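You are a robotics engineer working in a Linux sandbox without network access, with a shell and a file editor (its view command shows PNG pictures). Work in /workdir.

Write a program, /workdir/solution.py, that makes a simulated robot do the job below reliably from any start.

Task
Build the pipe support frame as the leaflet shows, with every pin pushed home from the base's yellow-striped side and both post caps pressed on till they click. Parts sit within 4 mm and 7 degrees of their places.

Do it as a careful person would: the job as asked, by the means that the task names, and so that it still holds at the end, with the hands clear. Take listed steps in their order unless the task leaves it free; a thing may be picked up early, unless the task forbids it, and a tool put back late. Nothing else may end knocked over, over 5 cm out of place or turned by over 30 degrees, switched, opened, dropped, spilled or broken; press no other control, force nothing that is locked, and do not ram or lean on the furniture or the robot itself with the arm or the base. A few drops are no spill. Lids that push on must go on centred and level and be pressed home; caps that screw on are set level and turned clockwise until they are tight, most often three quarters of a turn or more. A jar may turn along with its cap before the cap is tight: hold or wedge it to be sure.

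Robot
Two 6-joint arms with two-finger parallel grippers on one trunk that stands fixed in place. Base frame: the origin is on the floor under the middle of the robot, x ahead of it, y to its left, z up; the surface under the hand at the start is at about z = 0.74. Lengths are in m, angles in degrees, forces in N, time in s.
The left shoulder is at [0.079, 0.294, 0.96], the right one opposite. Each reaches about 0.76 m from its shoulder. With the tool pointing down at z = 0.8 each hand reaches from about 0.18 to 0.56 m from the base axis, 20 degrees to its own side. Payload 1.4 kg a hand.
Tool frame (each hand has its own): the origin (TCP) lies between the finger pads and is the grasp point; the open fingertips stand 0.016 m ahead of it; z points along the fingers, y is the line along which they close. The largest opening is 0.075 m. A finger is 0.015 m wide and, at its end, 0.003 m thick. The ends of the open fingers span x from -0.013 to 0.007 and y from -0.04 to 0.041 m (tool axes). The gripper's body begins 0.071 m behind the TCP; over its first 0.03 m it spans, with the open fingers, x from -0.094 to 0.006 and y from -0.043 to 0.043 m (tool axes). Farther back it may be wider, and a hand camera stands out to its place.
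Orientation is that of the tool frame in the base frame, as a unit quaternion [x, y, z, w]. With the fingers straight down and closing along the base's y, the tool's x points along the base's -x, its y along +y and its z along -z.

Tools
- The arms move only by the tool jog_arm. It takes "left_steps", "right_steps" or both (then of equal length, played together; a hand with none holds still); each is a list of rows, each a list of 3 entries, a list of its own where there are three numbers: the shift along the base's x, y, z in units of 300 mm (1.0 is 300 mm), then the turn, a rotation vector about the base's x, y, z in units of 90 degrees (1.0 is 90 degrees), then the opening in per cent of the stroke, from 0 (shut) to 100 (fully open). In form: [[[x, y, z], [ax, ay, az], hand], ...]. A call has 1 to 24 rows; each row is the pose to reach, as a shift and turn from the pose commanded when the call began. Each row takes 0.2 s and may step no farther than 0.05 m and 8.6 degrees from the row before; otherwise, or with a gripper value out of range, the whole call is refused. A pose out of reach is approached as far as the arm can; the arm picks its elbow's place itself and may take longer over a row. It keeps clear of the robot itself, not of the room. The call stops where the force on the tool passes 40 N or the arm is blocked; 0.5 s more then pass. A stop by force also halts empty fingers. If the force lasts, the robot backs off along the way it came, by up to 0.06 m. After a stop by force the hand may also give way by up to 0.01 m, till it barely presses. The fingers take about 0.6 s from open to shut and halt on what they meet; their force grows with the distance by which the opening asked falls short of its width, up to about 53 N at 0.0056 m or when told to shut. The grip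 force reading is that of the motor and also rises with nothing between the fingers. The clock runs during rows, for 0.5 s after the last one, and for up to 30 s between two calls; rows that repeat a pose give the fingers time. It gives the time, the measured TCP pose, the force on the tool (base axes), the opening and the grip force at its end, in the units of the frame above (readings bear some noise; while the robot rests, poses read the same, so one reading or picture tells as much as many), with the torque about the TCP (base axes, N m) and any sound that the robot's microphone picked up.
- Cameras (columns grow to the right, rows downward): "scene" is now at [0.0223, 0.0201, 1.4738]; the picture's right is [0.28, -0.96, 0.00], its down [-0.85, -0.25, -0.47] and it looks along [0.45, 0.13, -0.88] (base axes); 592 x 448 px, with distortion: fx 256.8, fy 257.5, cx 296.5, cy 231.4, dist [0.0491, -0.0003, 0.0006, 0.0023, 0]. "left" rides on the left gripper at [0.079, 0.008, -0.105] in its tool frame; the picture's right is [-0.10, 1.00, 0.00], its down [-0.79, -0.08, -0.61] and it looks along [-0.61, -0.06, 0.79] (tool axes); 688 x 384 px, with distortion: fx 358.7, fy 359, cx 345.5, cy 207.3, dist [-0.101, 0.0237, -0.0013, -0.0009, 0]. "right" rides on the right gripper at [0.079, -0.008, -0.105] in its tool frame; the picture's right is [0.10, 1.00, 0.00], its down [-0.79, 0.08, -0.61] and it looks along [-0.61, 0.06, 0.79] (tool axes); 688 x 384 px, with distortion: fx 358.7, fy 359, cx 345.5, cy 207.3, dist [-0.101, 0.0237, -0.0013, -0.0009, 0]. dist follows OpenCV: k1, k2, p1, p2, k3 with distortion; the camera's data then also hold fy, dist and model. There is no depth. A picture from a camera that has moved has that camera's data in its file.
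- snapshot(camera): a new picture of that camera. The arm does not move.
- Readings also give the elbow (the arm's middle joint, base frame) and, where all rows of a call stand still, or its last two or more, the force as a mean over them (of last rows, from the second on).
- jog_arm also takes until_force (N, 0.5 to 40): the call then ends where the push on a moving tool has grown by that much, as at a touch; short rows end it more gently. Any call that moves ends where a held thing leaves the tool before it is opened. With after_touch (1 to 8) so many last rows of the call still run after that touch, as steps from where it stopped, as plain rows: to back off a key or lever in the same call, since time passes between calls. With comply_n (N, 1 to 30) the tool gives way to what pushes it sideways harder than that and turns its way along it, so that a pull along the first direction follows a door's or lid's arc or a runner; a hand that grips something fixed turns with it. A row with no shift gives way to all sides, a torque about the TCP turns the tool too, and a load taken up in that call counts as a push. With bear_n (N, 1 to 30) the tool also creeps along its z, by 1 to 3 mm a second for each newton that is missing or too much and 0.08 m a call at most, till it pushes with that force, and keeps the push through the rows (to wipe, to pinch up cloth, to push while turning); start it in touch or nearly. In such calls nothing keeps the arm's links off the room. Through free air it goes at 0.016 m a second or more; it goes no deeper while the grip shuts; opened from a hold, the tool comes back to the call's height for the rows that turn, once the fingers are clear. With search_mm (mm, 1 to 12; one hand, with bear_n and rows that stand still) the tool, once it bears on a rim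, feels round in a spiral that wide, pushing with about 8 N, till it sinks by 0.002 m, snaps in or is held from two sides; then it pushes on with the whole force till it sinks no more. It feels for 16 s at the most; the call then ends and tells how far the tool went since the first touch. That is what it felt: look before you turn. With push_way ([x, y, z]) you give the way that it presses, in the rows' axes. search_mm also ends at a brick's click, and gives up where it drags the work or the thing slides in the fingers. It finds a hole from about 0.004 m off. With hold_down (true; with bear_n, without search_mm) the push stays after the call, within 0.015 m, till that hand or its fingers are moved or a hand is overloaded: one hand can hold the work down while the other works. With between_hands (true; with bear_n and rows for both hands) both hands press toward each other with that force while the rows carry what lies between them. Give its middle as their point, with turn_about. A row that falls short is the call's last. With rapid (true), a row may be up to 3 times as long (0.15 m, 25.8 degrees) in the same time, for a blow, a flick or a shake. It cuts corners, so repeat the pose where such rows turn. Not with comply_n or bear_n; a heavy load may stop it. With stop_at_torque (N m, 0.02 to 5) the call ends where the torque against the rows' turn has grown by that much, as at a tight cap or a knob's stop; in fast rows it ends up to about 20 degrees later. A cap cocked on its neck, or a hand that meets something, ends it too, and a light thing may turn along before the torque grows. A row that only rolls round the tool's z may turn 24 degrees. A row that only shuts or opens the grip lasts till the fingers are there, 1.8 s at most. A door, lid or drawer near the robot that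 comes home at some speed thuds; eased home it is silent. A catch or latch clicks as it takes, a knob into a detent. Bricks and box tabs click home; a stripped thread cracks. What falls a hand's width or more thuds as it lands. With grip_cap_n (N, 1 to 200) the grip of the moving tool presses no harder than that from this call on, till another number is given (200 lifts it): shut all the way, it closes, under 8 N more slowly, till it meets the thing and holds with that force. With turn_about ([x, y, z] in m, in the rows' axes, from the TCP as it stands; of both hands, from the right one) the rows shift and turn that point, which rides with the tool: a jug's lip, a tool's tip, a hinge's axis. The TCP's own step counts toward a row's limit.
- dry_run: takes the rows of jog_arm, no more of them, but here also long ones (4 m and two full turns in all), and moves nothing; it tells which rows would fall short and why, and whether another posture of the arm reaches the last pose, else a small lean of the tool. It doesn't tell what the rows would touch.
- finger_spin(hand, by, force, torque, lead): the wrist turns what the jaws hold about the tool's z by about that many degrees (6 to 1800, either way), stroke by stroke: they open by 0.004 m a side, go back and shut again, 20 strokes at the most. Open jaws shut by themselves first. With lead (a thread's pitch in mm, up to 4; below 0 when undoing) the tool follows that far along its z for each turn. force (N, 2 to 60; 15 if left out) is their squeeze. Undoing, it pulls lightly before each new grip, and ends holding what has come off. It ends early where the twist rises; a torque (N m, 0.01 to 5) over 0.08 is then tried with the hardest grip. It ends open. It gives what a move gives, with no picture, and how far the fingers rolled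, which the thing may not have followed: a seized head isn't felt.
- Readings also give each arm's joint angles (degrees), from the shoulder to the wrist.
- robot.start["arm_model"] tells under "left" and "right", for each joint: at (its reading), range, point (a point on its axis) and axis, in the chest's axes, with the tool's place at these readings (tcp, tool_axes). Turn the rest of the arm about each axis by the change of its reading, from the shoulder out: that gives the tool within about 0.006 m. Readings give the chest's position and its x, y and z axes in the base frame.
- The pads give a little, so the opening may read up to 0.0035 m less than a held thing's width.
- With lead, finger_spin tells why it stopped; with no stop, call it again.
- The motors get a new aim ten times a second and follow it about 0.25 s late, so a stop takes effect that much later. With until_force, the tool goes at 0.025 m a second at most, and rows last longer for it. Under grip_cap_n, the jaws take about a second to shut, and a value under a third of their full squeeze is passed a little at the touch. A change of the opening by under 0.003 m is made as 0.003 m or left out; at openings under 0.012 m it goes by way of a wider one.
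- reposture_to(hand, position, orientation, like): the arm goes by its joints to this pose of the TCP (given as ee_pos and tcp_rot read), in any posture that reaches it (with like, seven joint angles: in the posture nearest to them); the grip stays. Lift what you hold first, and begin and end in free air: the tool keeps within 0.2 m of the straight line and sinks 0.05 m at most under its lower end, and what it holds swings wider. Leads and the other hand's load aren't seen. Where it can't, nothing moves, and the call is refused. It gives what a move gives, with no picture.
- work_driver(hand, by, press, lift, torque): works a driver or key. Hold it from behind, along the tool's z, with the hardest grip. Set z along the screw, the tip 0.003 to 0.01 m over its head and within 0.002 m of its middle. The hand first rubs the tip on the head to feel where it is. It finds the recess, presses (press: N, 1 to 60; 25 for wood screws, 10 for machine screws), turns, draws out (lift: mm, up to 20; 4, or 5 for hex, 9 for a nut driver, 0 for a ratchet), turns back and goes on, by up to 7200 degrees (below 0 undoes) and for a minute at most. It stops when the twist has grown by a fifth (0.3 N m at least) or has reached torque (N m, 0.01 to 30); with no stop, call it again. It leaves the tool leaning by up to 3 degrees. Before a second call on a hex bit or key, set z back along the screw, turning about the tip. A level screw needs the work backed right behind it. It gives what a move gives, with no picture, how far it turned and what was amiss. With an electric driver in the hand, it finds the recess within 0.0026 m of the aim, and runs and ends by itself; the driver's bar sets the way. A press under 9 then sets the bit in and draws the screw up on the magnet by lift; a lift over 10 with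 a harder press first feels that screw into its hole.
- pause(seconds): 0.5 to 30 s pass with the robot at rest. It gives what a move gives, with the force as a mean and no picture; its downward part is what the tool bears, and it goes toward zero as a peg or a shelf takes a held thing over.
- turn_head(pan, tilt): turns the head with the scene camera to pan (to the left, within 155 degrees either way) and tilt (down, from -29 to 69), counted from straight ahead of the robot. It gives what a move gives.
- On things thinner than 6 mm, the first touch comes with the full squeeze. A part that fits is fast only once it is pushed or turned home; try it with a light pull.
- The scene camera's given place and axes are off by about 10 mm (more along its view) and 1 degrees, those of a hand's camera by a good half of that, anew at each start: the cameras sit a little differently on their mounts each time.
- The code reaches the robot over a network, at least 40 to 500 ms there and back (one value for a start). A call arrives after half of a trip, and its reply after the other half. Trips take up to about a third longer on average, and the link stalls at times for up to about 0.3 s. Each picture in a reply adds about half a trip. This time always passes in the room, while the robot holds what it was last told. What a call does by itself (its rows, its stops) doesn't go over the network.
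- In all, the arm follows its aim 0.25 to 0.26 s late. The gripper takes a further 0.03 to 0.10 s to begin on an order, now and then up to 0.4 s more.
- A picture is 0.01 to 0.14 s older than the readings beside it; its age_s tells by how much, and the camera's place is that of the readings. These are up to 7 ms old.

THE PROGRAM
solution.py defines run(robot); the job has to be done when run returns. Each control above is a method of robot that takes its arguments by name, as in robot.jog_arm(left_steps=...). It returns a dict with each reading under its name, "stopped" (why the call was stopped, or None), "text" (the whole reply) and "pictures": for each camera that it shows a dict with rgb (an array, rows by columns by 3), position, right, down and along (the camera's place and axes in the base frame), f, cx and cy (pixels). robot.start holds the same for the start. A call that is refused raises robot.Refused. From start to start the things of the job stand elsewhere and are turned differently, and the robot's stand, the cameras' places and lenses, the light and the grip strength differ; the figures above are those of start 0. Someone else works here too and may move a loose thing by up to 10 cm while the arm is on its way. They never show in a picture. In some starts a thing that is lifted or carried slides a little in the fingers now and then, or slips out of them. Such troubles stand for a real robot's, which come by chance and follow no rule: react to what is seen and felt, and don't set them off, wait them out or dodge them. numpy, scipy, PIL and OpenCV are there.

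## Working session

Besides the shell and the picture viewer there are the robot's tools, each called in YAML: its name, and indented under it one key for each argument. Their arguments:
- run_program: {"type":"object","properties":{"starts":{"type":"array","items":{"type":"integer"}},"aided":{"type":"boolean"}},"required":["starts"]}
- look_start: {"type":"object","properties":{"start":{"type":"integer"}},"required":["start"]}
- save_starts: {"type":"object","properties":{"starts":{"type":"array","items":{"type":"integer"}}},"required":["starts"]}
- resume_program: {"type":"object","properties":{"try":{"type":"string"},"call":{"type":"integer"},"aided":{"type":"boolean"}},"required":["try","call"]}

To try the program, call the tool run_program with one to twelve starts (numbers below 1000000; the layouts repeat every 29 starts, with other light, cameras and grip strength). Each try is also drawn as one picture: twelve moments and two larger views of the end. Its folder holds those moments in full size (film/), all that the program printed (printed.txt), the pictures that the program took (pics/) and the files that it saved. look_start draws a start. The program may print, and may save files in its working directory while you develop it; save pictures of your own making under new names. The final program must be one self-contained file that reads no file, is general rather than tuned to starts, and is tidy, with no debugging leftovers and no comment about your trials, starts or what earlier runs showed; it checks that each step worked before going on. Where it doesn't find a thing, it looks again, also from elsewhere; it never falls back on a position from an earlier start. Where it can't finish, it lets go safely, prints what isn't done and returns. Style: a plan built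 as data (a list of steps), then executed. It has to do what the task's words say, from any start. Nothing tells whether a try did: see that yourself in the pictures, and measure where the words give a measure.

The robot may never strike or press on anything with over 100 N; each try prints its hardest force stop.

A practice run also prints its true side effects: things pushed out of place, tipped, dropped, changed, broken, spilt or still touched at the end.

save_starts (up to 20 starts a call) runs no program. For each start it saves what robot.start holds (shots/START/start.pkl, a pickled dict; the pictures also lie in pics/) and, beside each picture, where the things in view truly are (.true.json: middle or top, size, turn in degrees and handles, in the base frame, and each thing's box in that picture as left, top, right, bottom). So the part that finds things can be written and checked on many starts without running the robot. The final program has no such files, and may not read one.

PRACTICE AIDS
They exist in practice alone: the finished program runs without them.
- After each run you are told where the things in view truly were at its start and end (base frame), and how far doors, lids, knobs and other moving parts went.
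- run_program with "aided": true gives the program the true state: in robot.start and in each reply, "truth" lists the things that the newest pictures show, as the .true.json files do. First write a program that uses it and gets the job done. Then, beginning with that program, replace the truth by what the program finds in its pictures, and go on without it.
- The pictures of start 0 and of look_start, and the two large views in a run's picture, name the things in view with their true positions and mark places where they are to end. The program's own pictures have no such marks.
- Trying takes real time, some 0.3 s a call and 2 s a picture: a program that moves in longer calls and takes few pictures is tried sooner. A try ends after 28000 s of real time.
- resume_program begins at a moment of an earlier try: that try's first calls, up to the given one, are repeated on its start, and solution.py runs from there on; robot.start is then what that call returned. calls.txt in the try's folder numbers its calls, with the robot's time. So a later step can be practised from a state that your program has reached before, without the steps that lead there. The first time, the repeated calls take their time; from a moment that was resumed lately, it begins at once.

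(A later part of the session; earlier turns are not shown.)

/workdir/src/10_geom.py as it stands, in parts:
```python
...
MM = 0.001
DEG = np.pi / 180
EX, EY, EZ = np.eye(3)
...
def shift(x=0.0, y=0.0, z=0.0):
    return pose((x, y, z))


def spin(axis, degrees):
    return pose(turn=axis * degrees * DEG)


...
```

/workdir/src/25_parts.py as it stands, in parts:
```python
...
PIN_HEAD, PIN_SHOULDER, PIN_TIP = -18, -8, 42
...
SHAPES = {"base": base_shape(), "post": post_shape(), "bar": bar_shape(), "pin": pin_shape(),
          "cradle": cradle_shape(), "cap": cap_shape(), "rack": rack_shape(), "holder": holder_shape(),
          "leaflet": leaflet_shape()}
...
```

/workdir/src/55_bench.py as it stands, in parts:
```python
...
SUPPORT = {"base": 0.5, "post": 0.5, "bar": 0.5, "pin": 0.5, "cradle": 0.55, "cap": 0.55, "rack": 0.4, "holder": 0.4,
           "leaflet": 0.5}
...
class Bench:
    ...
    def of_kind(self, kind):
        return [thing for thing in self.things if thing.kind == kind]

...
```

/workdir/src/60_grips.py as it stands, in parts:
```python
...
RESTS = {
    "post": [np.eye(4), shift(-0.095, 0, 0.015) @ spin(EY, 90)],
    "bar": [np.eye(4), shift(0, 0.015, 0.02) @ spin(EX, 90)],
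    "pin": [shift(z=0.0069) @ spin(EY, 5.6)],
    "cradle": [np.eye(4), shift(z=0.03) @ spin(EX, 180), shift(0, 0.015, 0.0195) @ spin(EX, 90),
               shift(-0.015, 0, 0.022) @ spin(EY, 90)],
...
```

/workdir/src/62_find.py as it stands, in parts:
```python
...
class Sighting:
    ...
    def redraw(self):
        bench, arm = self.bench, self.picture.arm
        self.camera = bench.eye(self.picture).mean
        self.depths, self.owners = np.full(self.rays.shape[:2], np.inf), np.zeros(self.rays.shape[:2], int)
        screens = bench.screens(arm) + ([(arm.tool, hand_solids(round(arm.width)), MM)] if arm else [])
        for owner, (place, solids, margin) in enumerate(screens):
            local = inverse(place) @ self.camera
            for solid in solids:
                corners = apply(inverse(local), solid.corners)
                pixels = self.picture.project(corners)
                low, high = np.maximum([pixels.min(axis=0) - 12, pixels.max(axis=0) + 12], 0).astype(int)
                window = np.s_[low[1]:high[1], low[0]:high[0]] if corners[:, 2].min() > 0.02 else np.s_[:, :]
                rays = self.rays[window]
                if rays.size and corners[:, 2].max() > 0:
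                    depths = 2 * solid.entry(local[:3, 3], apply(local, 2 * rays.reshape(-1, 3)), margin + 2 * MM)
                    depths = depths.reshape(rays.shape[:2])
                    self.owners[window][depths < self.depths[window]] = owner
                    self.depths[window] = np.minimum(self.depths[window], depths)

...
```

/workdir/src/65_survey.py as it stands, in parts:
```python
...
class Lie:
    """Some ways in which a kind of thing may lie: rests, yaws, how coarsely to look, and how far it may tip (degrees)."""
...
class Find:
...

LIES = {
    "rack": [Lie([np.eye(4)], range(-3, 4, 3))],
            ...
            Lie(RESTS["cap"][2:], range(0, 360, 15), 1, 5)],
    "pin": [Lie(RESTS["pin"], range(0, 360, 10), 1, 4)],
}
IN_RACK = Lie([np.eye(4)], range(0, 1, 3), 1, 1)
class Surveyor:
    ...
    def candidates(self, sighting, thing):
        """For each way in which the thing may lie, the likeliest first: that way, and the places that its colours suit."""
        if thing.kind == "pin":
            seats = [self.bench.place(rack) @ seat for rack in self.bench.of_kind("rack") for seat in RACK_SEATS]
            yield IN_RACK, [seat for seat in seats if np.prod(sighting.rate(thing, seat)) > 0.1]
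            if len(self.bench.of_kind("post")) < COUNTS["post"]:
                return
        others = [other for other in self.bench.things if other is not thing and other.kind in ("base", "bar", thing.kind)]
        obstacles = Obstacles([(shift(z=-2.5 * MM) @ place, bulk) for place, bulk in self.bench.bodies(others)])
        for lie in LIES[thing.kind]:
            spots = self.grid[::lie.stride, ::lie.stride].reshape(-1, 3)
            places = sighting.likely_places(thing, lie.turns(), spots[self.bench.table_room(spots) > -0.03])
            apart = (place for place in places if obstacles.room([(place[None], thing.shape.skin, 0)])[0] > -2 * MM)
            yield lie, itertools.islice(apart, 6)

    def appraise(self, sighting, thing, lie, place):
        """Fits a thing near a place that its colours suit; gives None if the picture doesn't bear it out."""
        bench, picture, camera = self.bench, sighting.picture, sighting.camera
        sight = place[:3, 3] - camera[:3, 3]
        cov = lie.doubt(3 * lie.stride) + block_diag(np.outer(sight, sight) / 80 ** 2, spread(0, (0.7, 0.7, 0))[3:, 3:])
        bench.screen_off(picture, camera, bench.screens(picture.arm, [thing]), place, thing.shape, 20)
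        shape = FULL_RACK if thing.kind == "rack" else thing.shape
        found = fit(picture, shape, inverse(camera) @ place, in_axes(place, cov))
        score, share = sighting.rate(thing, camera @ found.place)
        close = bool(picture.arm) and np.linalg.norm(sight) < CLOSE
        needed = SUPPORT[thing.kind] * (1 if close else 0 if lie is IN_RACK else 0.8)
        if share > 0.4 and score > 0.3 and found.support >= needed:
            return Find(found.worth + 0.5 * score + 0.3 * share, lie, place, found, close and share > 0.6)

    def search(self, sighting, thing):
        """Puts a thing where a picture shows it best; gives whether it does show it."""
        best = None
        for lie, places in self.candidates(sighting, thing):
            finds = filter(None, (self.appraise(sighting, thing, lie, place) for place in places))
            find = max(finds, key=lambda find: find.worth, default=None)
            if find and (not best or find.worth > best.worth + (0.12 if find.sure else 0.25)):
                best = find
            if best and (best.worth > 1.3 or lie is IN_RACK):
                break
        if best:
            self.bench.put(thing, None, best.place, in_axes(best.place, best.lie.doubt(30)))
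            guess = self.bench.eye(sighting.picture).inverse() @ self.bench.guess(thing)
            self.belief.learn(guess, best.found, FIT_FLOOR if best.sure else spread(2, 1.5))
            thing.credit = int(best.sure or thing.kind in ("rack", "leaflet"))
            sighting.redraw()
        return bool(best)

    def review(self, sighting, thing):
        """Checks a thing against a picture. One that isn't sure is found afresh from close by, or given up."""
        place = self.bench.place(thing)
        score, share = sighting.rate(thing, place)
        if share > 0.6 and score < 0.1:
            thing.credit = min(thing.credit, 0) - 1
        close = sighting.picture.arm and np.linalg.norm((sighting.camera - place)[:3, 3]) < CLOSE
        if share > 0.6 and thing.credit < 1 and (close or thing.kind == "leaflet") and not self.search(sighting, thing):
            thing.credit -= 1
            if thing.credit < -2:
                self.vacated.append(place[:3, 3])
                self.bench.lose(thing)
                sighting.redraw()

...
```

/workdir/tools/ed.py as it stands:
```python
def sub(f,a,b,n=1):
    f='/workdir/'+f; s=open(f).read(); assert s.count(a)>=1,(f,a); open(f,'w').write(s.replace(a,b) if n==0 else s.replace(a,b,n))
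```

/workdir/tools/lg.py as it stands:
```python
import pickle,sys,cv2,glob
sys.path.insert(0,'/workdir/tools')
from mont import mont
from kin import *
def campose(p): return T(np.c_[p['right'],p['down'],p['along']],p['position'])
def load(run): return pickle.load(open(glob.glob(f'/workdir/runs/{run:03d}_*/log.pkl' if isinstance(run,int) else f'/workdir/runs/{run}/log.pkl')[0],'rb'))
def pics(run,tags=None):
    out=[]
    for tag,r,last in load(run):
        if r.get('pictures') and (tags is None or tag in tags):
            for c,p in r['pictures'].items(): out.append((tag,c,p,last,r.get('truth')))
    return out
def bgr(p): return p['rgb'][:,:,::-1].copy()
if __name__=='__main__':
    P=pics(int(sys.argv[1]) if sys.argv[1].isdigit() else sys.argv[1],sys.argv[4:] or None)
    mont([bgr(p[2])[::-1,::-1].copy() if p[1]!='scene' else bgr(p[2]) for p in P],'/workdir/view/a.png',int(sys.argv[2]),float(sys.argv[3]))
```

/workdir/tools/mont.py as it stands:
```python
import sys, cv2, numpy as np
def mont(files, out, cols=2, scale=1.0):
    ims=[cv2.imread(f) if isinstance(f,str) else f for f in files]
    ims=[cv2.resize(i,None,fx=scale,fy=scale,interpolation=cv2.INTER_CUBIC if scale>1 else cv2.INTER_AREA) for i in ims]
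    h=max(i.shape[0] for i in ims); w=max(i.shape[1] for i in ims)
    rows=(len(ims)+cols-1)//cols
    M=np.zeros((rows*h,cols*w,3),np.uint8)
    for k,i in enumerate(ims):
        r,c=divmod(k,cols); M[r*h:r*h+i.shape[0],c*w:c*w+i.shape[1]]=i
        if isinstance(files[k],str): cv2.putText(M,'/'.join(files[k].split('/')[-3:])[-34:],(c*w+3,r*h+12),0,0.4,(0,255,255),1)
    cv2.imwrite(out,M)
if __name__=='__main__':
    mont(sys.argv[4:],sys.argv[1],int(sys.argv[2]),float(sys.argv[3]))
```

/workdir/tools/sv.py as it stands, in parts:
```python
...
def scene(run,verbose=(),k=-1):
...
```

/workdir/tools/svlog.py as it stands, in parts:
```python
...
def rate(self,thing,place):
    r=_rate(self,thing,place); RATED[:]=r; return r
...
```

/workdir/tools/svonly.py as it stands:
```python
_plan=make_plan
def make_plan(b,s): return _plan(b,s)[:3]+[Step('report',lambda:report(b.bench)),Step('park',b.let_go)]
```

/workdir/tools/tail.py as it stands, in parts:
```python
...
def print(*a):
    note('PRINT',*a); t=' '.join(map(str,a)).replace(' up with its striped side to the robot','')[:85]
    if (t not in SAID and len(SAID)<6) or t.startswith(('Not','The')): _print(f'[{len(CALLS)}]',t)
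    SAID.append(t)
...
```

```bash
cd /workdir; grep -E "search|review|peer" runs/015_start73/notes.txt | cut -c1-210 | head -70; ls runs/015_start73/pics | tail -12 | tr '\n' ' '
```

```text
[6]   search 6 rack new FOUND c1 [0.336, -0.376, 0.74] y3 t0 n857 sup 0.74 sur 2 col 1.00 sh 1.00 ok | [0.34, -0.376, 0.74] y-3 t0 n857 sup 0.75 sur 4 col 1.00 sh 1.00 ok
[6]   search 6 rack new FOUND c1 [0.332, 0.232, 0.74] y3 t0 n852 sup 0.61 sur 3 col 0.65 sh 1.00 ok | [0.324, 0.228, 0.74] y0 t0 n853 sup 0.61 sur 4 col 0.65 sh 1.00 ok
[6]   search 6 pin new FOUND c0 [0.334, -0.317, 0.763] y1 t0 n227 sup 0.83 sur 0 col 1.00 sh 0.48 ok | [0.335, -0.369, 0.763] y1 t0 n224 sup 0.83 sur 0 col 1.00 sh 0.48 ok
[6]   search 6 pin new FOUND c0 [0.335, -0.422, 0.763] y1 t0 n225 sup 0.83 sur 0 col 1.00 sh 0.48 ok | [0.334, -0.37, 0.763] y1 t0 n224 sup 0.83 sur 0 col 1.00 sh 0.48 ok
[6]   search 6 pin new FOUND c0 [0.333, -0.37, 0.763] y1 t0 n224 sup 0.83 sur 0 col 1.00 sh 0.48 ok | [0.327, 0.231, 0.763] y0 t0 n213 sup 0.82 sur 1 col 1.00 sh 0.00 no
[6]   search 6 pin new none [0.326, 0.231, 0.763] y0 t0 n213 sup 0.82 sur 1 col 1.00 sh 0.00 no | [0.326, 0.179, 0.763] y0 t0 n204 sup 0.82 sur 1 col 0.98 sh 0.00 no
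[6]   search 6 post new FOUND c0 [0.624, -0.356, 0.74] y0 t0 n449 sup 0.64 sur 2 col 0.64 sh 1.00 ok | [0.62, -0.356, 0.74] y78 t0 n449 sup 0.64 sur 3 col 0.64 sh 1.00 ok
[6]   search 6 post new FOUND c0 [0.263, 0.11, 0.848] y-108 t120 n226 sup 0.58 sur 15 col 0.80 sh 0.78 ok | [0.274, 0.107, 0.848] y-100 t120 n283 sup 0.58 sur 9 col 0.33 sh 0.78 ok
[6]   search 6 leaflet new FOUND c1 [0.56, -0.064, 0.74] y0 t20 n240 sup 0.81 sur 7 col 0.81 sh 1.00 ok | [0.568, -0.072, 0.74] y3 t20 n240 sup 0.81 sur 6 col 0.79 sh 1.00 ok
[6]   search 6 base new FOUND c0 [0.384, -0.112, 0.74] y90 t0 n507 sup 0.80 sur 3 col 0.67 sh 1.00 ok | [0.376, -0.104, 0.74] y-90 t0 n573 sup 0.68 sur 1 col 0.88 sh 1.00 ok
[6]   search 6 bar new FOUND c0 [0.228, -0.252, 0.74] y92 t0 n422 sup 0.78 sur 14 col 0.90 sh 1.00 ok | [0.236, -0.252, 0.74] y88 t0 n422 sup 0.78 sur 17 col 0.90 sh 1.00 ok
[6]   search 6 bar new FOUND c0 [0.208, 0.252, 0.74] y100 t0 n303 sup 0.80 sur 6 col 0.88 sh 0.76 ok | [0.212, 0.252, 0.74] y104 t0 n303 sup 0.80 sur 8 col 0.88 sh 0.76 ok
[6]   search 6 holder new FOUND c0 [0.464, -0.308, 0.74] y-3 t0 n203 sup 0.61 sur 13 col 0.60 sh 1.00 ok | [0.452, -0.308, 0.74] y-3 t0 n203 sup 0.61 sur 19 col 0.65 sh 1.00 ok
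[6]   search 6 holder new FOUND c0 [0.452, 0.156, 0.74] y0 t0 n220 sup 0.63 sur 16 col 0.48 sh 1.00 ok | [0.46, 0.168, 0.74] y0 t0 n222 sup 0.58 sur 5 col 0.49 sh 1.00 ok
[6]   search 6 cradle new FOUND c0 [0.228, -0.5, 0.74] y75 t0 n215 sup 0.83 sur 1 col 1.00 sh 1.00 ok | [0.616, 0.232, 0.74] y135 t0 n215 sup 0.80 sur 1 col 0.99 sh 1.00 ok
[6]   search 6 cradle new FOUND c0 [0.616, 0.232, 0.74] y150 t0 n215 sup 0.80 sur 1 col 0.99 sh 1.00 ok | [0.616, 0.228, 0.74] y120 t0 n215 sup 0.80 sur 4 col 0.99 sh 1.00 ok
[6]   search 6 cap new FOUND c0 [0.476, -0.48, 0.74] y75 t0 n146 sup 0.92 sur 2 col 0.51 sh 1.00 ok | [0.476, -0.484, 0.74] y45 t0 n146 sup 0.92 sur 2 col 0.51 sh 1.00 ok
[6]   search 6 cap new FOUND c0 [0.584, 0.364, 0.763] y0 t180 n189 sup 0.84 sur 2 col 0.58 sh 1.00 ok | [0.36, 0.392, 0.74] y15 t0 n143 sup 0.44 sur 4 col 0.35 sh 1.00 no
[6]   search 6 pin new FOUND c0 [0.384, 0.34, 0.747] y-60 t6 n198 sup 0.49 sur 5 col 0.65 sh 1.00 ok | [0.376, 0.396, 0.747] y90 t6 n217 sup 0.48 sur 5 col 0.59 sh 1.00 ok
[6]   search 6 pin new FOUND c0 [0.296, 0.296, 0.747] y30 t6 n117 sup 0.74 sur 7 col 1.00 sh 0.50 ok | [0.296, 0.276, 0.747] y-20 t6 n190 sup 0.71 sur 22 col 1.00 sh 0.53 ok
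[6]   search 6 pin new FOUND c0 [0.36, 0.292, 0.747] y-170 t6 n74 sup 0.48 sur 6 col 0.99 sh 0.29 no | [0.364, 0.308, 0.747] y160 t6 n83 sup 0.44 sur 12 col 0.98 sh 0.29 no
[37] peer_at base [0.376, -0.108, 0.74]
[39]   search 39 base old FOUND c1 [0.376, -0.104, 0.74] y-90 t0 n535 sup 0.85 sur 1 col 0.81 sh 0.97 ok | [0.376, -0.112, 0.74] y-95 t0 n535 sup 0.85 sur 1 col 0.81 sh 0.97 ok
[39]   search 39 holder old FOUND c1 [0.476, -0.304, 0.74] y3 t0 n120 sup 0.72 sur 5 col 0.52 sh 0.74 ok | [0.46, -0.312, 0.74] y3 t0 n120 sup 0.72 sur 18 col 0.52 sh 0.74 ok
[39] peer_at bar [0.227, -0.255, 0.74]
[42]   search 42 pin old FOUND c1 [0.339, -0.32, 0.763] y0 t0 n224 sup 0.81 sur 2 col 1.00 sh 1.00 ok
[42]   search 42 pin old FOUND c1 [0.34, -0.425, 0.763] y0 t0 n222 sup 0.75 sur 4 col 1.00 sh 0.98 ok
[42]   search 42 pin old FOUND c1 [0.339, -0.373, 0.763] y0 t0 n222 sup 0.80 sur 2 col 1.00 sh 0.98 ok
[42]   search 42 bar old FOUND c1 [0.228, -0.252, 0.74] y92 t0 n308 sup 0.73 sur 4 col 1.00 sh 0.62 ok | [0.224, -0.256, 0.74] y84 t0 n308 sup 0.73 sur 8 col 1.00 sh 0.62 ok
[42] peer_at cradle [0.234, -0.499, 0.74]
[44]   search 44 cradle old FOUND c1 [0.236, -0.5, 0.74] y75 t0 n213 sup 0.88 sur 1 col 1.00 sh 1.00 ok | [0.232, -0.5, 0.74] y45 t0 n212 sup 0.88 sur 5 col 1.00 sh 1.00 ok
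[44] peer_at cap [0.479, -0.483, 0.74]
[46]   search 46 cap old FOUND c1 [0.48, -0.484, 0.74] y75 t0 n119 sup 0.89 sur 2 col 0.70 sh 1.00 ok | [0.48, -0.484, 0.74] y45 t0 n119 sup 0.89 sur 2 col 0.70 sh 1.00 ok
[46] peer_at post [0.633, -0.363, 0.74]
[48]   search 48 post old FOUND c1 [0.636, -0.364, 0.74] y0 t0 n327 sup 0.78 sur 2 col 0.86 sh 1.00 ok | [0.64, -0.364, 0.74] y78 t0 n329 sup 0.78 sur 3 col 0.86 sh 1.00 ok
[48] peer_at post [0.27, 0.1, 0.846]
[52]   search 52 post old FOUND c0 [0.326, -0.161, 0.804] y84 t105 n18 sup 0.44 sur 1 col 0.72 sh 0.74 ok | [0.312, -0.264, 0.74] y26 t0 n108 sup 0.30 sur 9 col 0.83 sh 0.37 no
[52]   search 52 bar old FOUND c1 [0.208, 0.244, 0.74] y104 t0 n295 sup 0.76 sur 1 col 0.99 sh 0.65 ok | [0.212, 0.248, 0.74] y100 t0 n295 sup 0.76 sur 2 col 0.99 sh 0.65 ok
[52]   search 52 holder old FOUND c1 [0.468, 0.164, 0.74] y-3 t0 n203 sup 0.65 sur 13 col 0.55 sh 1.00 ok | [0.456, 0.164, 0.74] y3 t0 n203 sup 0.65 sur 26 col 0.55 sh 1.00 ok
[52] peer_at pin [0.305, 0.289, 0.747]
[54]   search 54 pin old FOUND c0 [0.338, 0.177, 0.763] y0 t0 n222 sup 0.71 sur 3 col 1.00 sh 0.53 ok | [0.338, 0.229, 0.763] y0 t0 n214 sup 0.70 sur 3 col 1.00 sh 0.53 ok
[54]   search 54 pin old FOUND c0 [0.338, 0.229, 0.763] y0 t0 n213 sup 0.71 sur 3 col 1.00 sh 0.53 ok
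[54]   search 54 pin old none [0.4, 0.316, 0.747] y90 t6 n188 sup 0.27 sur 8 col 0.60 sh 0.91 no | [0.38, 0.392, 0.747] y90 t6 n223 sup 0.28 sur 4 col 0.49 sh 1.00 no
[54]   review pin [0.417, 0.272, 0.743] 0 -> -2 [-0.03  0.6 ]
[54]   search 54 pin new none [0.38, 0.392, 0.747] y90 t6 n223 sup 0.28 sur 4 col 0.49 sh 1.00 no | [0.384, 0.332, 0.747] y-90 t6 n181 sup 0.41 sur 19 col 0.37 sh 0.80 no
[54]   search 54 pin old FOUND c1 [0.338, 0.177, 0.763] y0 t0 n222 sup 0.71 sur 3 col 0.99 sh 0.98 ok
[54]   search 54 pin old FOUND c1 [0.338, 0.229, 0.763] y0 t0 n212 sup 0.72 sur 3 col 0.99 sh 0.83 ok
[54]   search 54 pin old none [0.38, 0.392, 0.747] y90 t6 n223 sup 0.28 sur 4 col 0.49 sh 1.00 no | [0.364, 0.388, 0.747] y120 t6 n184 sup 0.27 sur 6 col 0.56 sh 0.90 no
[54]   review pin [0.417, 0.273, 0.743] -2 -> -4 [-0.01  0.6 ]
[54]   search 54 pin new none [0.38, 0.392, 0.747] y90 t6 n223 sup 0.28 sur 4 col 0.49 sh 1.00 no | [0.364, 0.388, 0.747] y120 t6 n184 sup 0.27 sur 6 col 0.56 sh 0.90 no
[54] peer_at cap [0.587, 0.361, 0.763]
[56]   search 56 pin new none [0.42, 0.284, 0.747] y90 t6 n207 sup 0.20 sur 1 col 0.80 sh 1.00 no | [0.412, 0.28, 0.747] y100 t6 n215 sup 0.22 sur 5 col 0.59 sh 1.00 no
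[56]   search 56 cradle old FOUND c1 [0.632, 0.228, 0.74] y135 t0 n190 sup 0.74 sur 5 col 0.98 sh 0.83 ok | [0.64, 0.232, 0.74] y150 t0 n190 sup 0.74 sur 12 col 0.98 sh 0.92 ok
[56]   search 56 cap old FOUND c1 [0.592, 0.36, 0.74] y75 t0 n129 sup 0.85 sur 2 col 0.84 sh 1.00 ok | [0.592, 0.36, 0.74] y0 t0 n129 sup 0.85 sur 2 col 0.84 sh 1.00 ok
[56]   search 56 pin new none [0.42, 0.284, 0.747] y90 t6 n215 sup 0.21 sur 3 col 0.60 sh 1.00 no | [0.412, 0.28, 0.747] y100 t6 n213 sup 0.22 sur 5 col 0.59 sh 1.00 no
[56] peer_at post [0.321, -0.161, 0.804]
[60]   search 60 pin new FOUND c0 [0.388, 0.392, 0.747] y-80 t6 n220 sup 0.40 sur 3 col 0.46 sh 1.00 ok | [0.38, 0.452, 0.747] y100 t6 n211 sup 0.40 sur 5 col 0.45 sh 1.00 no
[60]   search 60 post old FOUND c0 [0.268, 0.18, 0.74] y0 t0 n85 sup 0.31 sur 6 col 0.85 sh 0.39 no | [0.281, 0.252, 0.754] y-88 t75 n172 sup 0.41 sur 4 col 0.33 sh 0.68 ok
[60] peer_at post [0.29, 0.244, 0.76]
[63]   search 63 post old FOUND c0 [0.347, 0.41, 0.755] y-72 t90 n200 sup 0.68 sur 11 col 0.82 sh 0.50 ok | [0.32, 0.406, 0.804] y116 t105 n199 sup 0.58 sur 14 col 0.77 sh 0.50 ok
[63] peer_at pin [0.386, 0.387, 0.746]
[65]   search 65 pin old none 
[65]   review pin [0.384, 0.388, 0.745] 0 -> -2 [-0.64  0.8 ]
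[65]   search 65 post old FOUND c1 [0.399, 0.216, 0.755] y104 t90 n336 sup 0.81 sur 2 col 0.76 sh 0.99 ok | [0.343, 0.41, 0.755] y-72 t90 n290 sup 0.79 sur 11 col 0.84 sh 0.99 ok
[65]   search 65 pin old none 
[65]   review pin [0.384, 0.388, 0.745] -2 -> -4 [-0.62  1.  ]
[65] peer_at cap [0.384, 0.388, 0.745]
[67]   search 67 pin new none [0.296, 0.288, 0.747] y10 t6 n63 sup 0.82 sur 12 col 1.00 sh 0.17 no | [0.288, 0.26, 0.747] y-40 t6 n58 sup 0.79 sur 21 col 1.00 sh 0.23 no
[67]   search 67 pin new none [0.296, 0.288, 0.747] y10 t6 n63 sup 0.82 sur 12 col 1.00 sh 0.17 no | [0.288, 0.26, 0.747] y-40 t6 n58 sup 0.79 sur 21 col 1.00 sh 0.23 no
[67] peer_at cap [0.417, 0.273, 0.743]
074_left.json 074_left.png 079_right.json 079_right.png 083_left.json 083_left.png 086_left.json 086_left.png 088_left.json 088_left.png 091_left.json 091_left.png 
```

```bash
cd /workdir; tools/py -c "
import cv2,numpy as np
a=[cv2.imread(f'runs/015_start73/pics/{n}_left.png')[::-1,::-1] for n in ('086','088')]
cv2.imwrite('view/a.png',np.hstack(a))"
```

```text
(no output)
```

View /workdir/view/a.png

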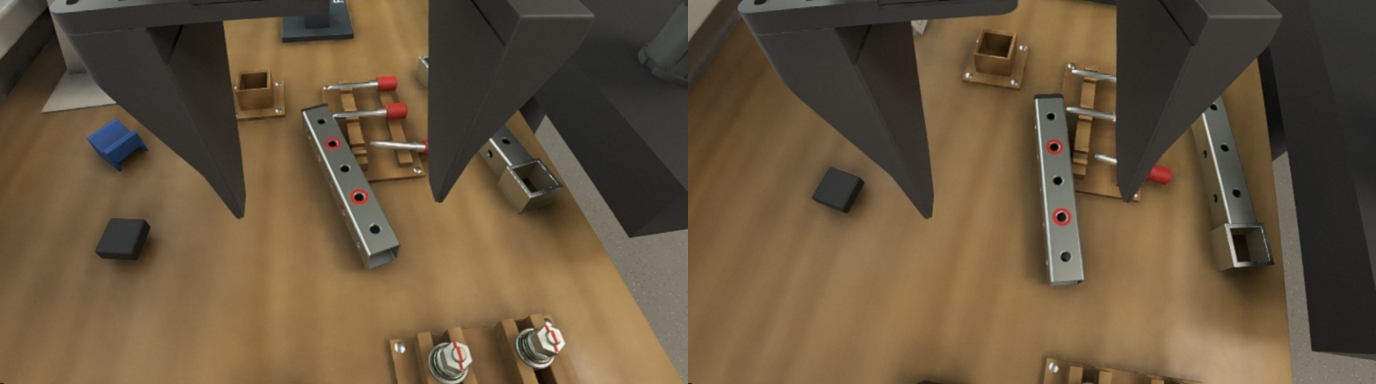

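```bash
cd /workdir; cat > /tmp/e.py <<'EOF'
from ed import sub
f='src/65_survey.py'
sub(f,'''        needed = SUPPORT[thing.kind] * (1 if close else 0 if lie is IN_RACK else 0.8)
        if share > 0.4 and score > 0.3 and found.support >= needed:
            return Find(found.worth + 0.5 * score + 0.3 * share''','''        needed = SUPPORT[thing.kind] * (1 if picture.arm else 0 if lie is IN_RACK else 0.9)
        reversed_base = thing.kind == "base" and sighting.rate(thing, camera @ found.place @ spin(EZ, 180))[0] > score
        if share > 0.4 and score > 0.3 and found.support >= needed and found.points > 40 and not reversed_base:
            return Find(found.worth + 0.5 * score + 0.3 * share''')
sub(f,'''            find = max(finds, key=lambda find: find.worth, default=None)
''','''            find = max((find for find in finds if find.sure or not known), key=lambda find: find.worth, default=None)
''')
sub(f,'''        best = None
''','''        best, known = None, thing in self.bench.things and thing.kind != "leaflet"
''')
sub(f,'''thing.kind in ("base", "bar", thing.kind)]''' if False else '''other.kind in ("base", "bar", thing.kind)]''','''other.kind in ("base", "bar", "holder", thing.kind)]
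        others += self.bench.of_kind("rack") if thing.kind == "holder" else []''')
sub(f,'''    "pin": [Lie(RESTS["pin"], range(0, 360, 10), 1, 4)],
''','''    "pin": [Lie([RESTS["pin"][0], *map(leaning_pin, (-15, -30, 20))], range(0, 360, 10), 1, 6)],
''')
sub(f,'''LIES = {''','''def leaning_pin(degrees):
    return shift(z=(PIN_TIP * abs(np.sin(degrees * DEG)) + (2 if degrees > 0 else 8)) * MM) @ spin(EY, degrees)


LIES = {''')
sub(f,'''        if share > 0.6 and thing.credit < 1 and (close or thing.kind == "leaflet") and not self.search(sighting, thing):
            thing.credit -= 1
''','''        if share > 0.7 and thing.credit < 1 and (close or thing.kind == "leaflet") and not self.search(sighting, thing):
            thing.credit -= 1
''')
sub(f,'''        if share > 0.6 and score < 0.1:''','''        if share > 0.7 and score < 0.1:''')
sub('src/62_find.py','''        for owner, (place, solids, margin) in enumerate(screens):
''','''        for owner, (place, solids, margin) in enumerate(screens):
''')
sub('src/62_find.py','''            for solid in solids:
                corners''','''            for solid in solids if solids is not SHAPES["rack"].solids else ():
                corners''')
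EOF
tools/py /tmp/e.py; tools/build.sh tools/tail.py tools/svlog.py tools/svonly.py; tools/py tools/sv.py 014_start39,011_start29
```

```text
a leaflet isn't to be seen
014_start39 16s ['FALSE post [0.35, -0.33, 0.78]', 'FALSE base [0.74, -0.15, 0.77]', 'FALSE bar [0.68, -0.21, 0.76]', 'FALSE cap [0.3, -0.16, 0.75]', 'MISS base [0.39, -0.07, 0.77]', 'MISS post [0.63, 0.18, 0.8]', 'MISS pin [0.39, 0.28, 0.76]', 'MISS pin [0.39, 0.23, 0.76]', 'MISS pin [0.39, 0.18, 0.76]', 'MISS bar [0.28, 0.23, 0.76]', 'MISS cradle [0.59, 0.33, 0.76]', 'MISS cap [0.59, 0.42, 0.75]', 'holder:1', 'leaflet:0']
011_start29 26s ['post d4 y8 t0/0', 'bar d5 y-0 t90/0']
```

run_program:
  starts: [102,61,63,64,66,70]
  aided: true

```text
start 102: the program ran to its end; ended at 213 s after 68 calls; force stops 0; side effects: none; picture: runs/016_start102/film.png
truly, at the start (base frame, m): frame base middle [0.379, -0.108, 0.768], turned -92.0 degrees; frame post middle [0.379, 0.313, 0.761], turned 61.0 degrees; frame pin middle [0.306, 0.282, 0.758], turned -93.0 degrees; frame pin middle [0.338, 0.23, 0.763], turned -90.0 degrees; frame pin middle [0.338, 0.178, 0.763], turned -90.0 degrees; frame crossbar middle [0.213, 0.248, 0.755], turned -79.0 degrees; pipe cradle middle [0.627, 0.232, 0.755], turned 138.0 degrees; frame pin middle [0.338, -0.318, 0.763], turned -90.0 degrees; frame pin middle [0.338, -0.37, 0.763], turned -90.0 degrees; frame pin middle [0.338, -0.422, 0.763], turned -90.0 degrees; frame crossbar middle [0.229, -0.254, 0.755], turned -88.0 degrees; pipe cradle middle [0.234, -0.494, 0.755], turned -105.0 degrees; post cap middle [0.587, 0.358, 0.751], turned -99.0 degrees; post cap middle [0.481, -0.48, 0.751], turned 150.0 degrees; lock bolt middle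 [0.328, 0.494, 0.772], turned -90.0 degrees; lock bolt middle [0.262, 0.494, 0.772], turned -90.0 degrees
truly, at the end (base frame, m): frame base middle [0.379, -0.108, 0.768], turned -92.0 degrees; frame post middle [0.379, 0.313, 0.761], turned 61.0 degrees; frame pin middle [0.306, 0.282, 0.758], turned -93.0 degrees; frame pin middle [0.338, 0.23, 0.763], turned -90.0 degrees; frame pin middle [0.338, 0.178, 0.763], turned -90.0 degrees; frame crossbar middle [0.213, 0.248, 0.755], turned -79.0 degrees; pipe cradle middle [0.627, 0.232, 0.755], turned 138.0 degrees; frame post middle [0.631, -0.363, 0.835], turned 179.0 degrees; frame pin middle [0.338, -0.318, 0.763], turned -90.0 degrees; frame pin middle [0.338, -0.37, 0.763], turned -90.0 degrees; frame pin middle [0.338, -0.422, 0.763], turned -90.0 degrees; frame crossbar middle [0.229, -0.254, 0.755], turned -88.0 degrees; pipe cradle middle [0.234, -0.494, 0.755], turned -105.0 degrees; post cap middle [0.587, 0.358, 0.751], turned -99.0 degrees; post cap middle [0.481, -0.48, 0.751], turned 150.0 degrees; lock bolt middle [0.262, 0.494, 0.772], turned -90.0 degrees
survey [ 1. -2. -0.] 25 pics FALSE post [0.75, -0.11, 0.82]; FALSE cap [0.38, 0.23, 0.75]; MISS post [0.38, 0.31, 0.76]; MISS cap [0.59, 0.36, 0.75]; unsure post
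[68] The frame is built.
cpu 82 calls 68

start 61: the program ran to its end; ended at 214 s after 89 calls; force stops 0; side effects: none; picture: runs/016_start61/film.png
truly, at the start (base frame, m): frame base middle [0.396, -0.061, 0.768], turned -177.0 degrees; frame post middle [0.406, 0.112, 0.835], turned -54.0 degrees; frame pin middle [0.338, 0.282, 0.763], turned -90.0 degrees; frame pin middle [0.338, 0.23, 0.763], turned -90.0 degrees; frame pin middle [0.338, 0.178, 0.763], turned -90.0 degrees; frame crossbar middle [0.213, 0.237, 0.755], turned -104.0 degrees; pipe cradle middle [0.56, 0.385, 0.755], turned 43.0 degrees; frame post middle [0.497, -0.392, 0.835], turned -138.0 degrees; frame pin middle [0.338, -0.318, 0.763], turned -90.0 degrees; frame pin middle [0.338, -0.37, 0.763], turned -90.0 degrees; frame pin middle [0.338, -0.422, 0.763], turned -90.0 degrees; frame crossbar middle [0.212, -0.317, 0.755], turned -90.0 degrees; pipe cradle middle [0.632, -0.382, 0.755], turned 155.0 degrees; post cap middle [0.599, 0.209, 0.751], turned 120.0 degrees; post cap middle [0.514, -0.163, 0.751], turned 118.0 degrees; leaflet middle [0.674, -0.085, 0.873], turned -95.0 degrees
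truly, at the end (base frame, m): frame base middle [0.396, -0.061, 0.768], turned -177.0 degrees; frame post middle [0.406, 0.112, 0.835], turned -54.0 degrees; frame pin middle [0.338, 0.282, 0.763], turned -90.0 degrees; frame pin middle [0.338, 0.23, 0.763], turned -90.0 degrees; frame pin middle [0.338, 0.178, 0.763], turned -90.0 degrees; frame crossbar middle [0.213, 0.237, 0.755], turned -104.0 degrees; pipe cradle middle [0.56, 0.385, 0.755], turned 43.0 degrees; frame post middle [0.497, -0.392, 0.835], turned -138.0 degrees; frame pin middle [0.338, -0.318, 0.763], turned -90.0 degrees; frame pin middle [0.338, -0.37, 0.763], turned -90.0 degrees; frame pin middle [0.338, -0.422, 0.763], turned -90.0 degrees; frame crossbar middle [0.212, -0.317, 0.755], turned -90.0 degrees; pipe cradle middle [0.632, -0.382, 0.755], turned 155.0 degrees; post cap middle [0.599, 0.209, 0.751], turned 120.0 degrees; post cap middle [0.514, -0.163, 0.751], turned 118.0 degrees; lock bolt middle [0.262, 0.494, 0.772], turned -90.0 degrees
survey [ 3. -7. -0.] 24 pics 
[89] The frame is built.
cpu 53 calls 89

start 63: the program ran to its end; ended at 377 s after 113 calls; force stops 0; side effects: none; picture: runs/016_start63/film.png
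truly, at the start (base frame, m): frame base middle [0.371, 0.042, 0.768], turned -88.0 degrees; frame post middle [0.253, -0.049, 0.835], turned 22.0 degrees; frame pin middle [0.338, 0.382, 0.763], turned -90.0 degrees; frame pin middle [0.338, 0.33, 0.763], turned -90.0 degrees; frame pin middle [0.338, 0.278, 0.763], turned -90.0 degrees; frame crossbar middle [0.212, 0.308, 0.755], turned -82.0 degrees; pipe cradle middle [0.484, 0.444, 0.755], turned -131.0 degrees; frame post middle [0.51, -0.056, 0.835], turned -84.0 degrees; frame pin middle [0.338, -0.218, 0.763], turned -90.0 degrees; frame pin middle [0.338, -0.27, 0.763], turned -90.0 degrees; frame pin middle [0.338, -0.322, 0.763], turned -90.0 degrees; frame crossbar middle [0.215, -0.23, 0.755], turned -84.0 degrees; pipe cradle middle [0.605, -0.357, 0.755], turned -59.0 degrees; post cap middle [0.576, 0.376, 0.751], turned 32.0 degrees; post cap middle [0.438, -0.297, 0.751], turned 160.0 degrees; leaflet middle [0.69, 0.106, 0.873], turned -96.0 degrees
truly, at the end (base frame, m): frame base middle [0.371, 0.042, 0.768], turned -88.0 degrees; frame post middle [0.253, -0.049, 0.835], turned 22.0 degrees; frame pin middle [0.338, 0.382, 0.763], turned -90.0 degrees; frame pin middle [0.338, 0.33, 0.763], turned -90.0 degrees; frame pin middle [0.338, 0.278, 0.763], turned -90.0 degrees; frame crossbar middle [0.212, 0.308, 0.755], turned -82.0 degrees; pipe cradle middle [0.484, 0.444, 0.755], turned -131.0 degrees; frame post middle [0.51, -0.056, 0.835], turned -84.0 degrees; frame pin middle [0.338, -0.218, 0.763], turned -90.0 degrees; frame pin middle [0.338, -0.27, 0.763], turned -90.0 degrees; frame pin middle [0.338, -0.322, 0.763], turned -90.0 degrees; frame crossbar middle [0.215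, -0.23, 0.755], turned -84.0 degrees; pipe cradle middle [0.605, -0.357, 0.755], turned -59.0 degrees; post cap middle [0.576, 0.376, 0.751], turned 32.0 degrees; post cap middle [0.438, -0.297, 0.751], turned 160.0 degrees; lock bolt middle [0.262, 0.594, 0.772], turned -90.0 degrees
survey [ 6. -0. -1.] 40 pics base d0 y179 t0/0; cradle d7 y-1 t0/0; cap d6 y-0 t0/0
[113] The frame is built.
cpu 164 calls 113

start 64: the program ran to its end; ended at 197 s after 61 calls; force stops 0; side effects: none; picture: runs/016_start64/film.png
truly, at the start (base frame, m): frame base middle [0.434, -0.081, 0.768], turned -99.0 degrees; frame post middle [0.547, 0.02, 0.835], turned 37.0 degrees; frame pin middle [0.388, 0.282, 0.763], turned -90.0 degrees; frame pin middle [0.388, 0.23, 0.763], turned -90.0 degrees; frame pin middle [0.388, 0.178, 0.763], turned -90.0 degrees; frame crossbar middle [0.248, 0.097, 0.755], turned -99.0 degrees; pipe cradle middle [0.544, 0.276, 0.755], turned 2.0 degrees; frame post middle [0.554, -0.188, 0.835], turned 140.0 degrees; frame pin middle [0.388, -0.318, 0.763], turned -90.0 degrees; frame pin middle [0.388, -0.37, 0.763], turned -90.0 degrees; frame pin middle [0.388, -0.422, 0.763], turned -90.0 degrees; frame crossbar middle [0.264, -0.356, 0.755], turned -74.0 degrees; pipe cradle middle [0.443, -0.494, 0.755], turned 2.0 degrees; post cap middle [0.607, 0.155, 0.751], turned 178.0 degrees; post cap middle [0.607, -0.359, 0.751], turned -89.0 degrees
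truly, at the end (base frame, m): frame base middle [0.434, -0.081, 0.768], turned -99.0 degrees; frame post middle [0.547, 0.02, 0.835], turned 37.0 degrees; frame pin middle [0.388, 0.282, 0.763], turned -90.0 degrees; frame pin middle [0.388, 0.23, 0.763], turned -90.0 degrees; frame pin middle [0.388, 0.178, 0.763], turned -90.0 degrees; frame crossbar middle [0.248, 0.097, 0.755], turned -99.0 degrees; pipe cradle middle [0.544, 0.276, 0.755], turned 2.0 degrees; frame post middle [0.554, -0.188, 0.835], turned 140.0 degrees; frame pin middle [0.388, -0.318, 0.763], turned -90.0 degrees; frame pin middle [0.388, -0.37, 0.763], turned -90.0 degrees; frame pin middle [0.388, -0.422, 0.763], turned -90.0 degrees; frame crossbar middle [0.264, -0.356, 0.755], turned -74.0 degrees; pipe cradle middle [0.443, -0.494, 0.755], turned 2.0 degrees; post cap middle [0.607, 0.155, 0.751], turned 178.0 degrees; post cap middle [0.607, -0.359, 0.751], turned -89.0 degrees; lock bolt middle [0.312, 0.494, 0.772], turned -90.0 degrees
survey [ 3. -1. -0.] 21 pics 
[61] The frame is built.
cpu 49 calls 61

start 66: the program ran to its end; ended at 170 s after 58 calls; force stops 0; side effects: none; picture: runs/016_start66/film.png
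truly, at the start (base frame, m): frame base middle [0.357, -0.011, 0.768], turned -107.0 degrees; frame post middle [0.629, 0.226, 0.835], turned -159.0 degrees; frame pin middle [0.338, 0.332, 0.763], turned -90.0 degrees; frame pin middle [0.338, 0.28, 0.763], turned -90.0 degrees; frame pin middle [0.338, 0.228, 0.763], turned -90.0 degrees; frame crossbar middle [0.22, 0.295, 0.755], turned -79.0 degrees; pipe cradle middle [0.426, 0.465, 0.755], turned -161.0 degrees; frame post middle [0.582, -0.376, 0.835], turned 105.0 degrees; frame pin middle [0.338, -0.268, 0.763], turned -90.0 degrees; frame pin middle [0.338, -0.32, 0.763], turned -90.0 degrees; frame pin middle [0.338, -0.372, 0.763], turned -90.0 degrees; frame crossbar middle [0.218, -0.312, 0.755], turned -79.0 degrees; pipe cradle middle [0.481, -0.419, 0.755], turned -145.0 degrees; post cap middle [0.317, 0.396, 0.751], turned -83.0 degrees; post cap middle [0.46, -0.336, 0.751], turned 93.0 degrees; leaflet middle [0.633, -0.121, 0.873], turned -89.0 degrees
truly, at the end (base frame, m): frame base middle [0.357, -0.011, 0.768], turned -107.0 degrees; frame post middle [0.629, 0.226, 0.835], turned -159.0 degrees; frame pin middle [0.338, 0.332, 0.763], turned -90.0 degrees; frame pin middle [0.338, 0.28, 0.763], turned -90.0 degrees; frame pin middle [0.338, 0.228, 0.763], turned -90.0 degrees; frame crossbar middle [0.22, 0.295, 0.755], turned -79.0 degrees; pipe cradle middle [0.426, 0.465, 0.755], turned -161.0 degrees; frame post middle [0.582, -0.376, 0.835], turned 105.0 degrees; frame pin middle [0.338, -0.268, 0.763], turned -90.0 degrees; frame pin middle [0.338, -0.32, 0.763], turned -90.0 degrees; frame pin middle [0.338, -0.372, 0.763], turned -90.0 degrees; frame crossbar middle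 [0.218, -0.312, 0.755], turned -79.0 degrees; pipe cradle middle [0.481, -0.419, 0.755], turned -145.0 degrees; post cap middle [0.317, 0.396, 0.751], turned -83.0 degrees; post cap middle [0.46, -0.336, 0.751], turned 93.0 degrees; lock bolt middle [0.262, 0.544, 0.772], turned -90.0 degrees
survey [ 1.  0. -0.] 22 pics 
[58] The frame is built.
cpu 58 calls 58

start 70: the program ran to its end; ended at 195 s after 73 calls; force stops 0; side effects: none; picture: runs/016_start70/film.png
truly, at the start (base frame, m): frame base middle [0.395, -0.001, 0.768], turned 102.0 degrees; frame post middle [0.431, 0.385, 0.835], turned -130.0 degrees; frame pin middle [0.338, 0.332, 0.763], turned -90.0 degrees; frame pin middle [0.338, 0.28, 0.763], turned -90.0 degrees; frame pin middle [0.338, 0.228, 0.763], turned -90.0 degrees; frame crossbar middle [0.241, 0.226, 0.755], turned -80.0 degrees; pipe cradle middle [0.52, 0.295, 0.755], turned 40.0 degrees; frame post middle [0.517, -0.005, 0.835], turned 98.0 degrees; frame pin middle [0.338, -0.268, 0.763], turned -90.0 degrees; frame pin middle [0.338, -0.32, 0.763], turned -90.0 degrees; frame pin middle [0.338, -0.372, 0.763], turned -90.0 degrees; frame crossbar middle [0.217, -0.324, 0.755], turned -86.0 degrees; pipe cradle middle [0.622, -0.215, 0.755], turned -18.0 degrees; post cap middle [0.517, 0.166, 0.751], turned 61.0 degrees; post cap middle [0.586, -0.356, 0.751], turned -52.0 degrees; leaflet middle [0.684, 0.049, 0.873], turned -95.0 degrees
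truly, at the end (base frame, m): frame base middle [0.395, -0.001, 0.768], turned 102.0 degrees; frame post middle [0.431, 0.385, 0.835], turned -130.0 degrees; frame pin middle [0.338, 0.332, 0.763], turned -90.0 degrees; frame pin middle [0.338, 0.28, 0.763], turned -90.0 degrees; frame pin middle [0.338, 0.228, 0.763], turned -90.0 degrees; frame crossbar middle [0.241, 0.226, 0.755], turned -80.0 degrees; pipe cradle middle [0.52, 0.295, 0.755], turned 40.0 degrees; frame post middle [0.517, -0.005, 0.835], turned 98.0 degrees; frame pin middle [0.338, -0.268, 0.763], turned -90.0 degrees; frame pin middle [0.338, -0.32, 0.763], turned -90.0 degrees; frame pin middle [0.338, -0.372, 0.763], turned -90.0 degrees; frame crossbar middle [0.217, -0.324, 0.755], turned -86.0 degrees; pipe cradle middle [0.622, -0.215, 0.755], turned -18.0 degrees; post cap middle [0.517, 0.166, 0.751], turned 61.0 degrees; post cap middle [0.586, -0.356, 0.751], turned -52.0 degrees; lock bolt middle [0.262, 0.544, 0.772], turned -90.0 degrees
survey [ 0. -2. -0.] 21 pics 
[73] The frame is built.
cpu 57 calls 73
```

```bash
cd /workdir; grep -E "search.*base|peer" runs/016_start63/notes.txt | cut -c1-180 | head -24;  grep -E "search.*(post|cap)" runs/016_start102/notes.txt | cut -c1-190 | head -12
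cat > /tmp/t.py <<'EOF'
from sv import *
import dev
old=Surveyor.appraise
def ap(s,si,th,lie,pl):
    r=old(s,si,th,lie,pl)
    if th.kind=='rack': print(pl[:3,3].round(3).tolist(),r and (round(r.worth,2),round(r.found.support,2)))
    return r
Surveyor.appraise=ap
scene('014_start39')
EOF
tools/py /tmp/t.py | cut -c1-100
```

```text
[6]   search 6 base new FOUND c0 [0.368, 0.04, 0.74] y-90 t0 n567 sup 0.65 sur 2 col 0.57 sh 1.00 ok | [0.36, 0.04, 0.74] y-95 t0 n567 sup 0.65 sur 2 col 0.57 sh 1.00 ok
[46] peer_at base [0.366, 0.041, 0.74]
[49]   search 49 base old FOUND c1 [0.368, 0.048, 0.74] y-90 t0 n408 sup 0.80 sur 2 col 0.69 sh 0.97 no | [0.368, 0.032, 0.74] y-90 t0 n407 sup 0.80 sur 3 col 0.69 sh 0.97 no
[49] peer_at pin [0.332, -0.219, 0.763]
[51] peer_at pin [0.331, -0.272, 0.763]
[53] peer_at pin [0.329, -0.272, 0.763]
[55] peer_at pin [0.33, -0.324, 0.763]
[57] peer_at pin [0.33, -0.324, 0.763]
[59] peer_at bar [0.206, -0.23, 0.74]
[61] peer_at post [0.507, -0.061, 0.74]
[63] peer_at pin [0.337, 0.28, 0.763]
[66] peer_at bar [0.209, 0.311, 0.74]
[68] peer_at cap [0.576, 0.374, 0.74]
[70] peer_at cap [0.295, -0.356, 0.762]
[73] peer_at cap [0.792, 0.52, 0.74]
[76] peer_at cap [0.612, 0.52, 0.74]
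[78] peer_at cap [0.432, 0.52, 0.74]
[80] peer_at cap [0.252, 0.52, 0.74]
[83] peer_at cap [0.792, 0.3, 0.74]
[85] peer_at cap [0.612, 0.3, 0.74]
[87] peer_at cap [0.432, 0.3, 0.74]
[89] peer_at cap [0.252, 0.3, 0.74]
[91] peer_at cap [0.792, 0.08, 0.74]
[91] peer_at cap [0.612, 0.08, 0.74]
[6]   search 6 post new FOUND c0 [0.616, -0.372, 0.74] y52 t0 n336 sup 0.69 sur 15 col 0.66 sh 1.00 ok | [0.616, -0.364, 0.74] y0 t0 n449 sup 0.62 sur 1 col 0.63 sh 1.00 ok
[6]   search 6 post new FOUND c0 [0.799, -0.111, 0.751] y-176 t45 n51 sup 0.74 sur 1 col 0.54 sh 0.46 ok | [0.243, 0.318, 0.753] y-72 t60 n268 sup 0.50 sur 18 col 0.68 sh 0.91 ok
[6]   search 6 cap new FOUND c0 [0.468, -0.488, 0.74] y60 t0 n146 sup 0.94 sur 1 col 0.85 sh 1.00 ok | [0.468, -0.488, 0.74] y30 t0 n146 sup 0.93 sur 4 col 0.85 sh 1.00 ok
[6]   search 6 cap new FOUND c0 [0.58, 0.36, 0.74] y45 t0 n157 sup 0.93 sur 7 col 0.56 sh 1.00 ok | [0.384, 0.296, 0.74] y30 t0 n141 sup 0.65 sur 22 col 0.28 sh 1.00 no
[40]   search 40 cap old FOUND c1 [0.484, -0.48, 0.74] y60 t0 n161 sup 0.81 sur 1 col 0.75 sh 0.79 ok | [0.476, -0.476, 0.74] y45 t0 n162 sup 0.81 sur 5 col 0.75 sh 0.79 ok
[45]   search 45 post old FOUND c1 [0.64, -0.364, 0.74] y0 t0 n304 sup 0.73 sur 7 col 0.82 sh 1.00 ok | [0.64, -0.368, 0.74] y78 t0 n304 sup 0.73 sur 8 col 0.82 sh 1.00 ok
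[57]   search 57 cap old none [0.84, 0.336, 0.74] y0 t0 n93 sup 0.28 sur 1 col 0.77 sh 0.90 no | [0.845, 0.212, 0.758] y75 t90 n109 sup 0.20 sur 7 col 0.98 sh 0.72 no
[57]   search 57 cap new none [0.84, 0.336, 0.74] y0 t0 n93 sup 0.28 sur 1 col 0.77 sh 0.90 no | [0.845, 0.212, 0.758] y75 t90 n109 sup 0.20 sur 7 col 0.98 sh 0.72 no
[59]   search 59 cap new none [0.384, 0.312, 0.74] y30 t0 n92 sup 0.42 sur 4 col 0.39 sh 1.00 no | [0.38, 0.3, 0.74] y0 t0 n90 sup 0.47 sur 2 col 0.22 sh 1.00 no
[62]   search 62 cap new none [0.4, 0.24, 0.74] y15 t0 n114 sup 0.51 sur 2 col 0.44 sh 1.00 no | [0.384, 0.228, 0.758] y45 t90 n135 sup 0.48 sur 1 col 0.47 sh 0.97 no
[65]   search 65 cap new FOUND c1 [0.372, 0.233, 0.758] y15 t90 n99 sup 0.56 sur 13 col 0.41 sh 0.97 ok | [0.404, 0.232, 0.74] y15 t0 n130 sup 0.41 sur 4 col 0.40 sh 0.90 no
[0.392, 0.212, 0.74] (np.float64(1.52), np.float64(0.75))
[0.396, -0.392, 0.74] (np.float64(1.53), np.float64(0.75))
[0.388, 0.208, 0.74] (np.float64(1.52), np.float64(0.75))
[0.404, -0.392, 0.74] (np.float64(1.5), np.float64(0.75))
[0.4, 0.212, 0.74] (np.float64(1.47), np.float64(0.75))
[0.388, -0.392, 0.74] (np.float64(1.5), np.float64(0.75))
[0.388, 0.212, 0.74] (np.float64(1.53), np.float64(0.75))
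[0.392, -0.384, 0.74] (np.float64(1.54), np.float64(0.75))
[0.38, 0.212, 0.74] (np.float64(1.52), np.float64(0.75))
[0.396, 0.212, 0.74] (np.float64(1.47), np.float64(0.75))
[0.376, 0.216, 0.74] (np.float64(1.49), np.float64(0.75))
a leaflet isn't to be seen
014_start39 18s ['FALSE post [0.35, -0.33, 0.78]', 'FALSE base [0.74, -0.15, 0.77]', 'FALSE bar [0.6
```

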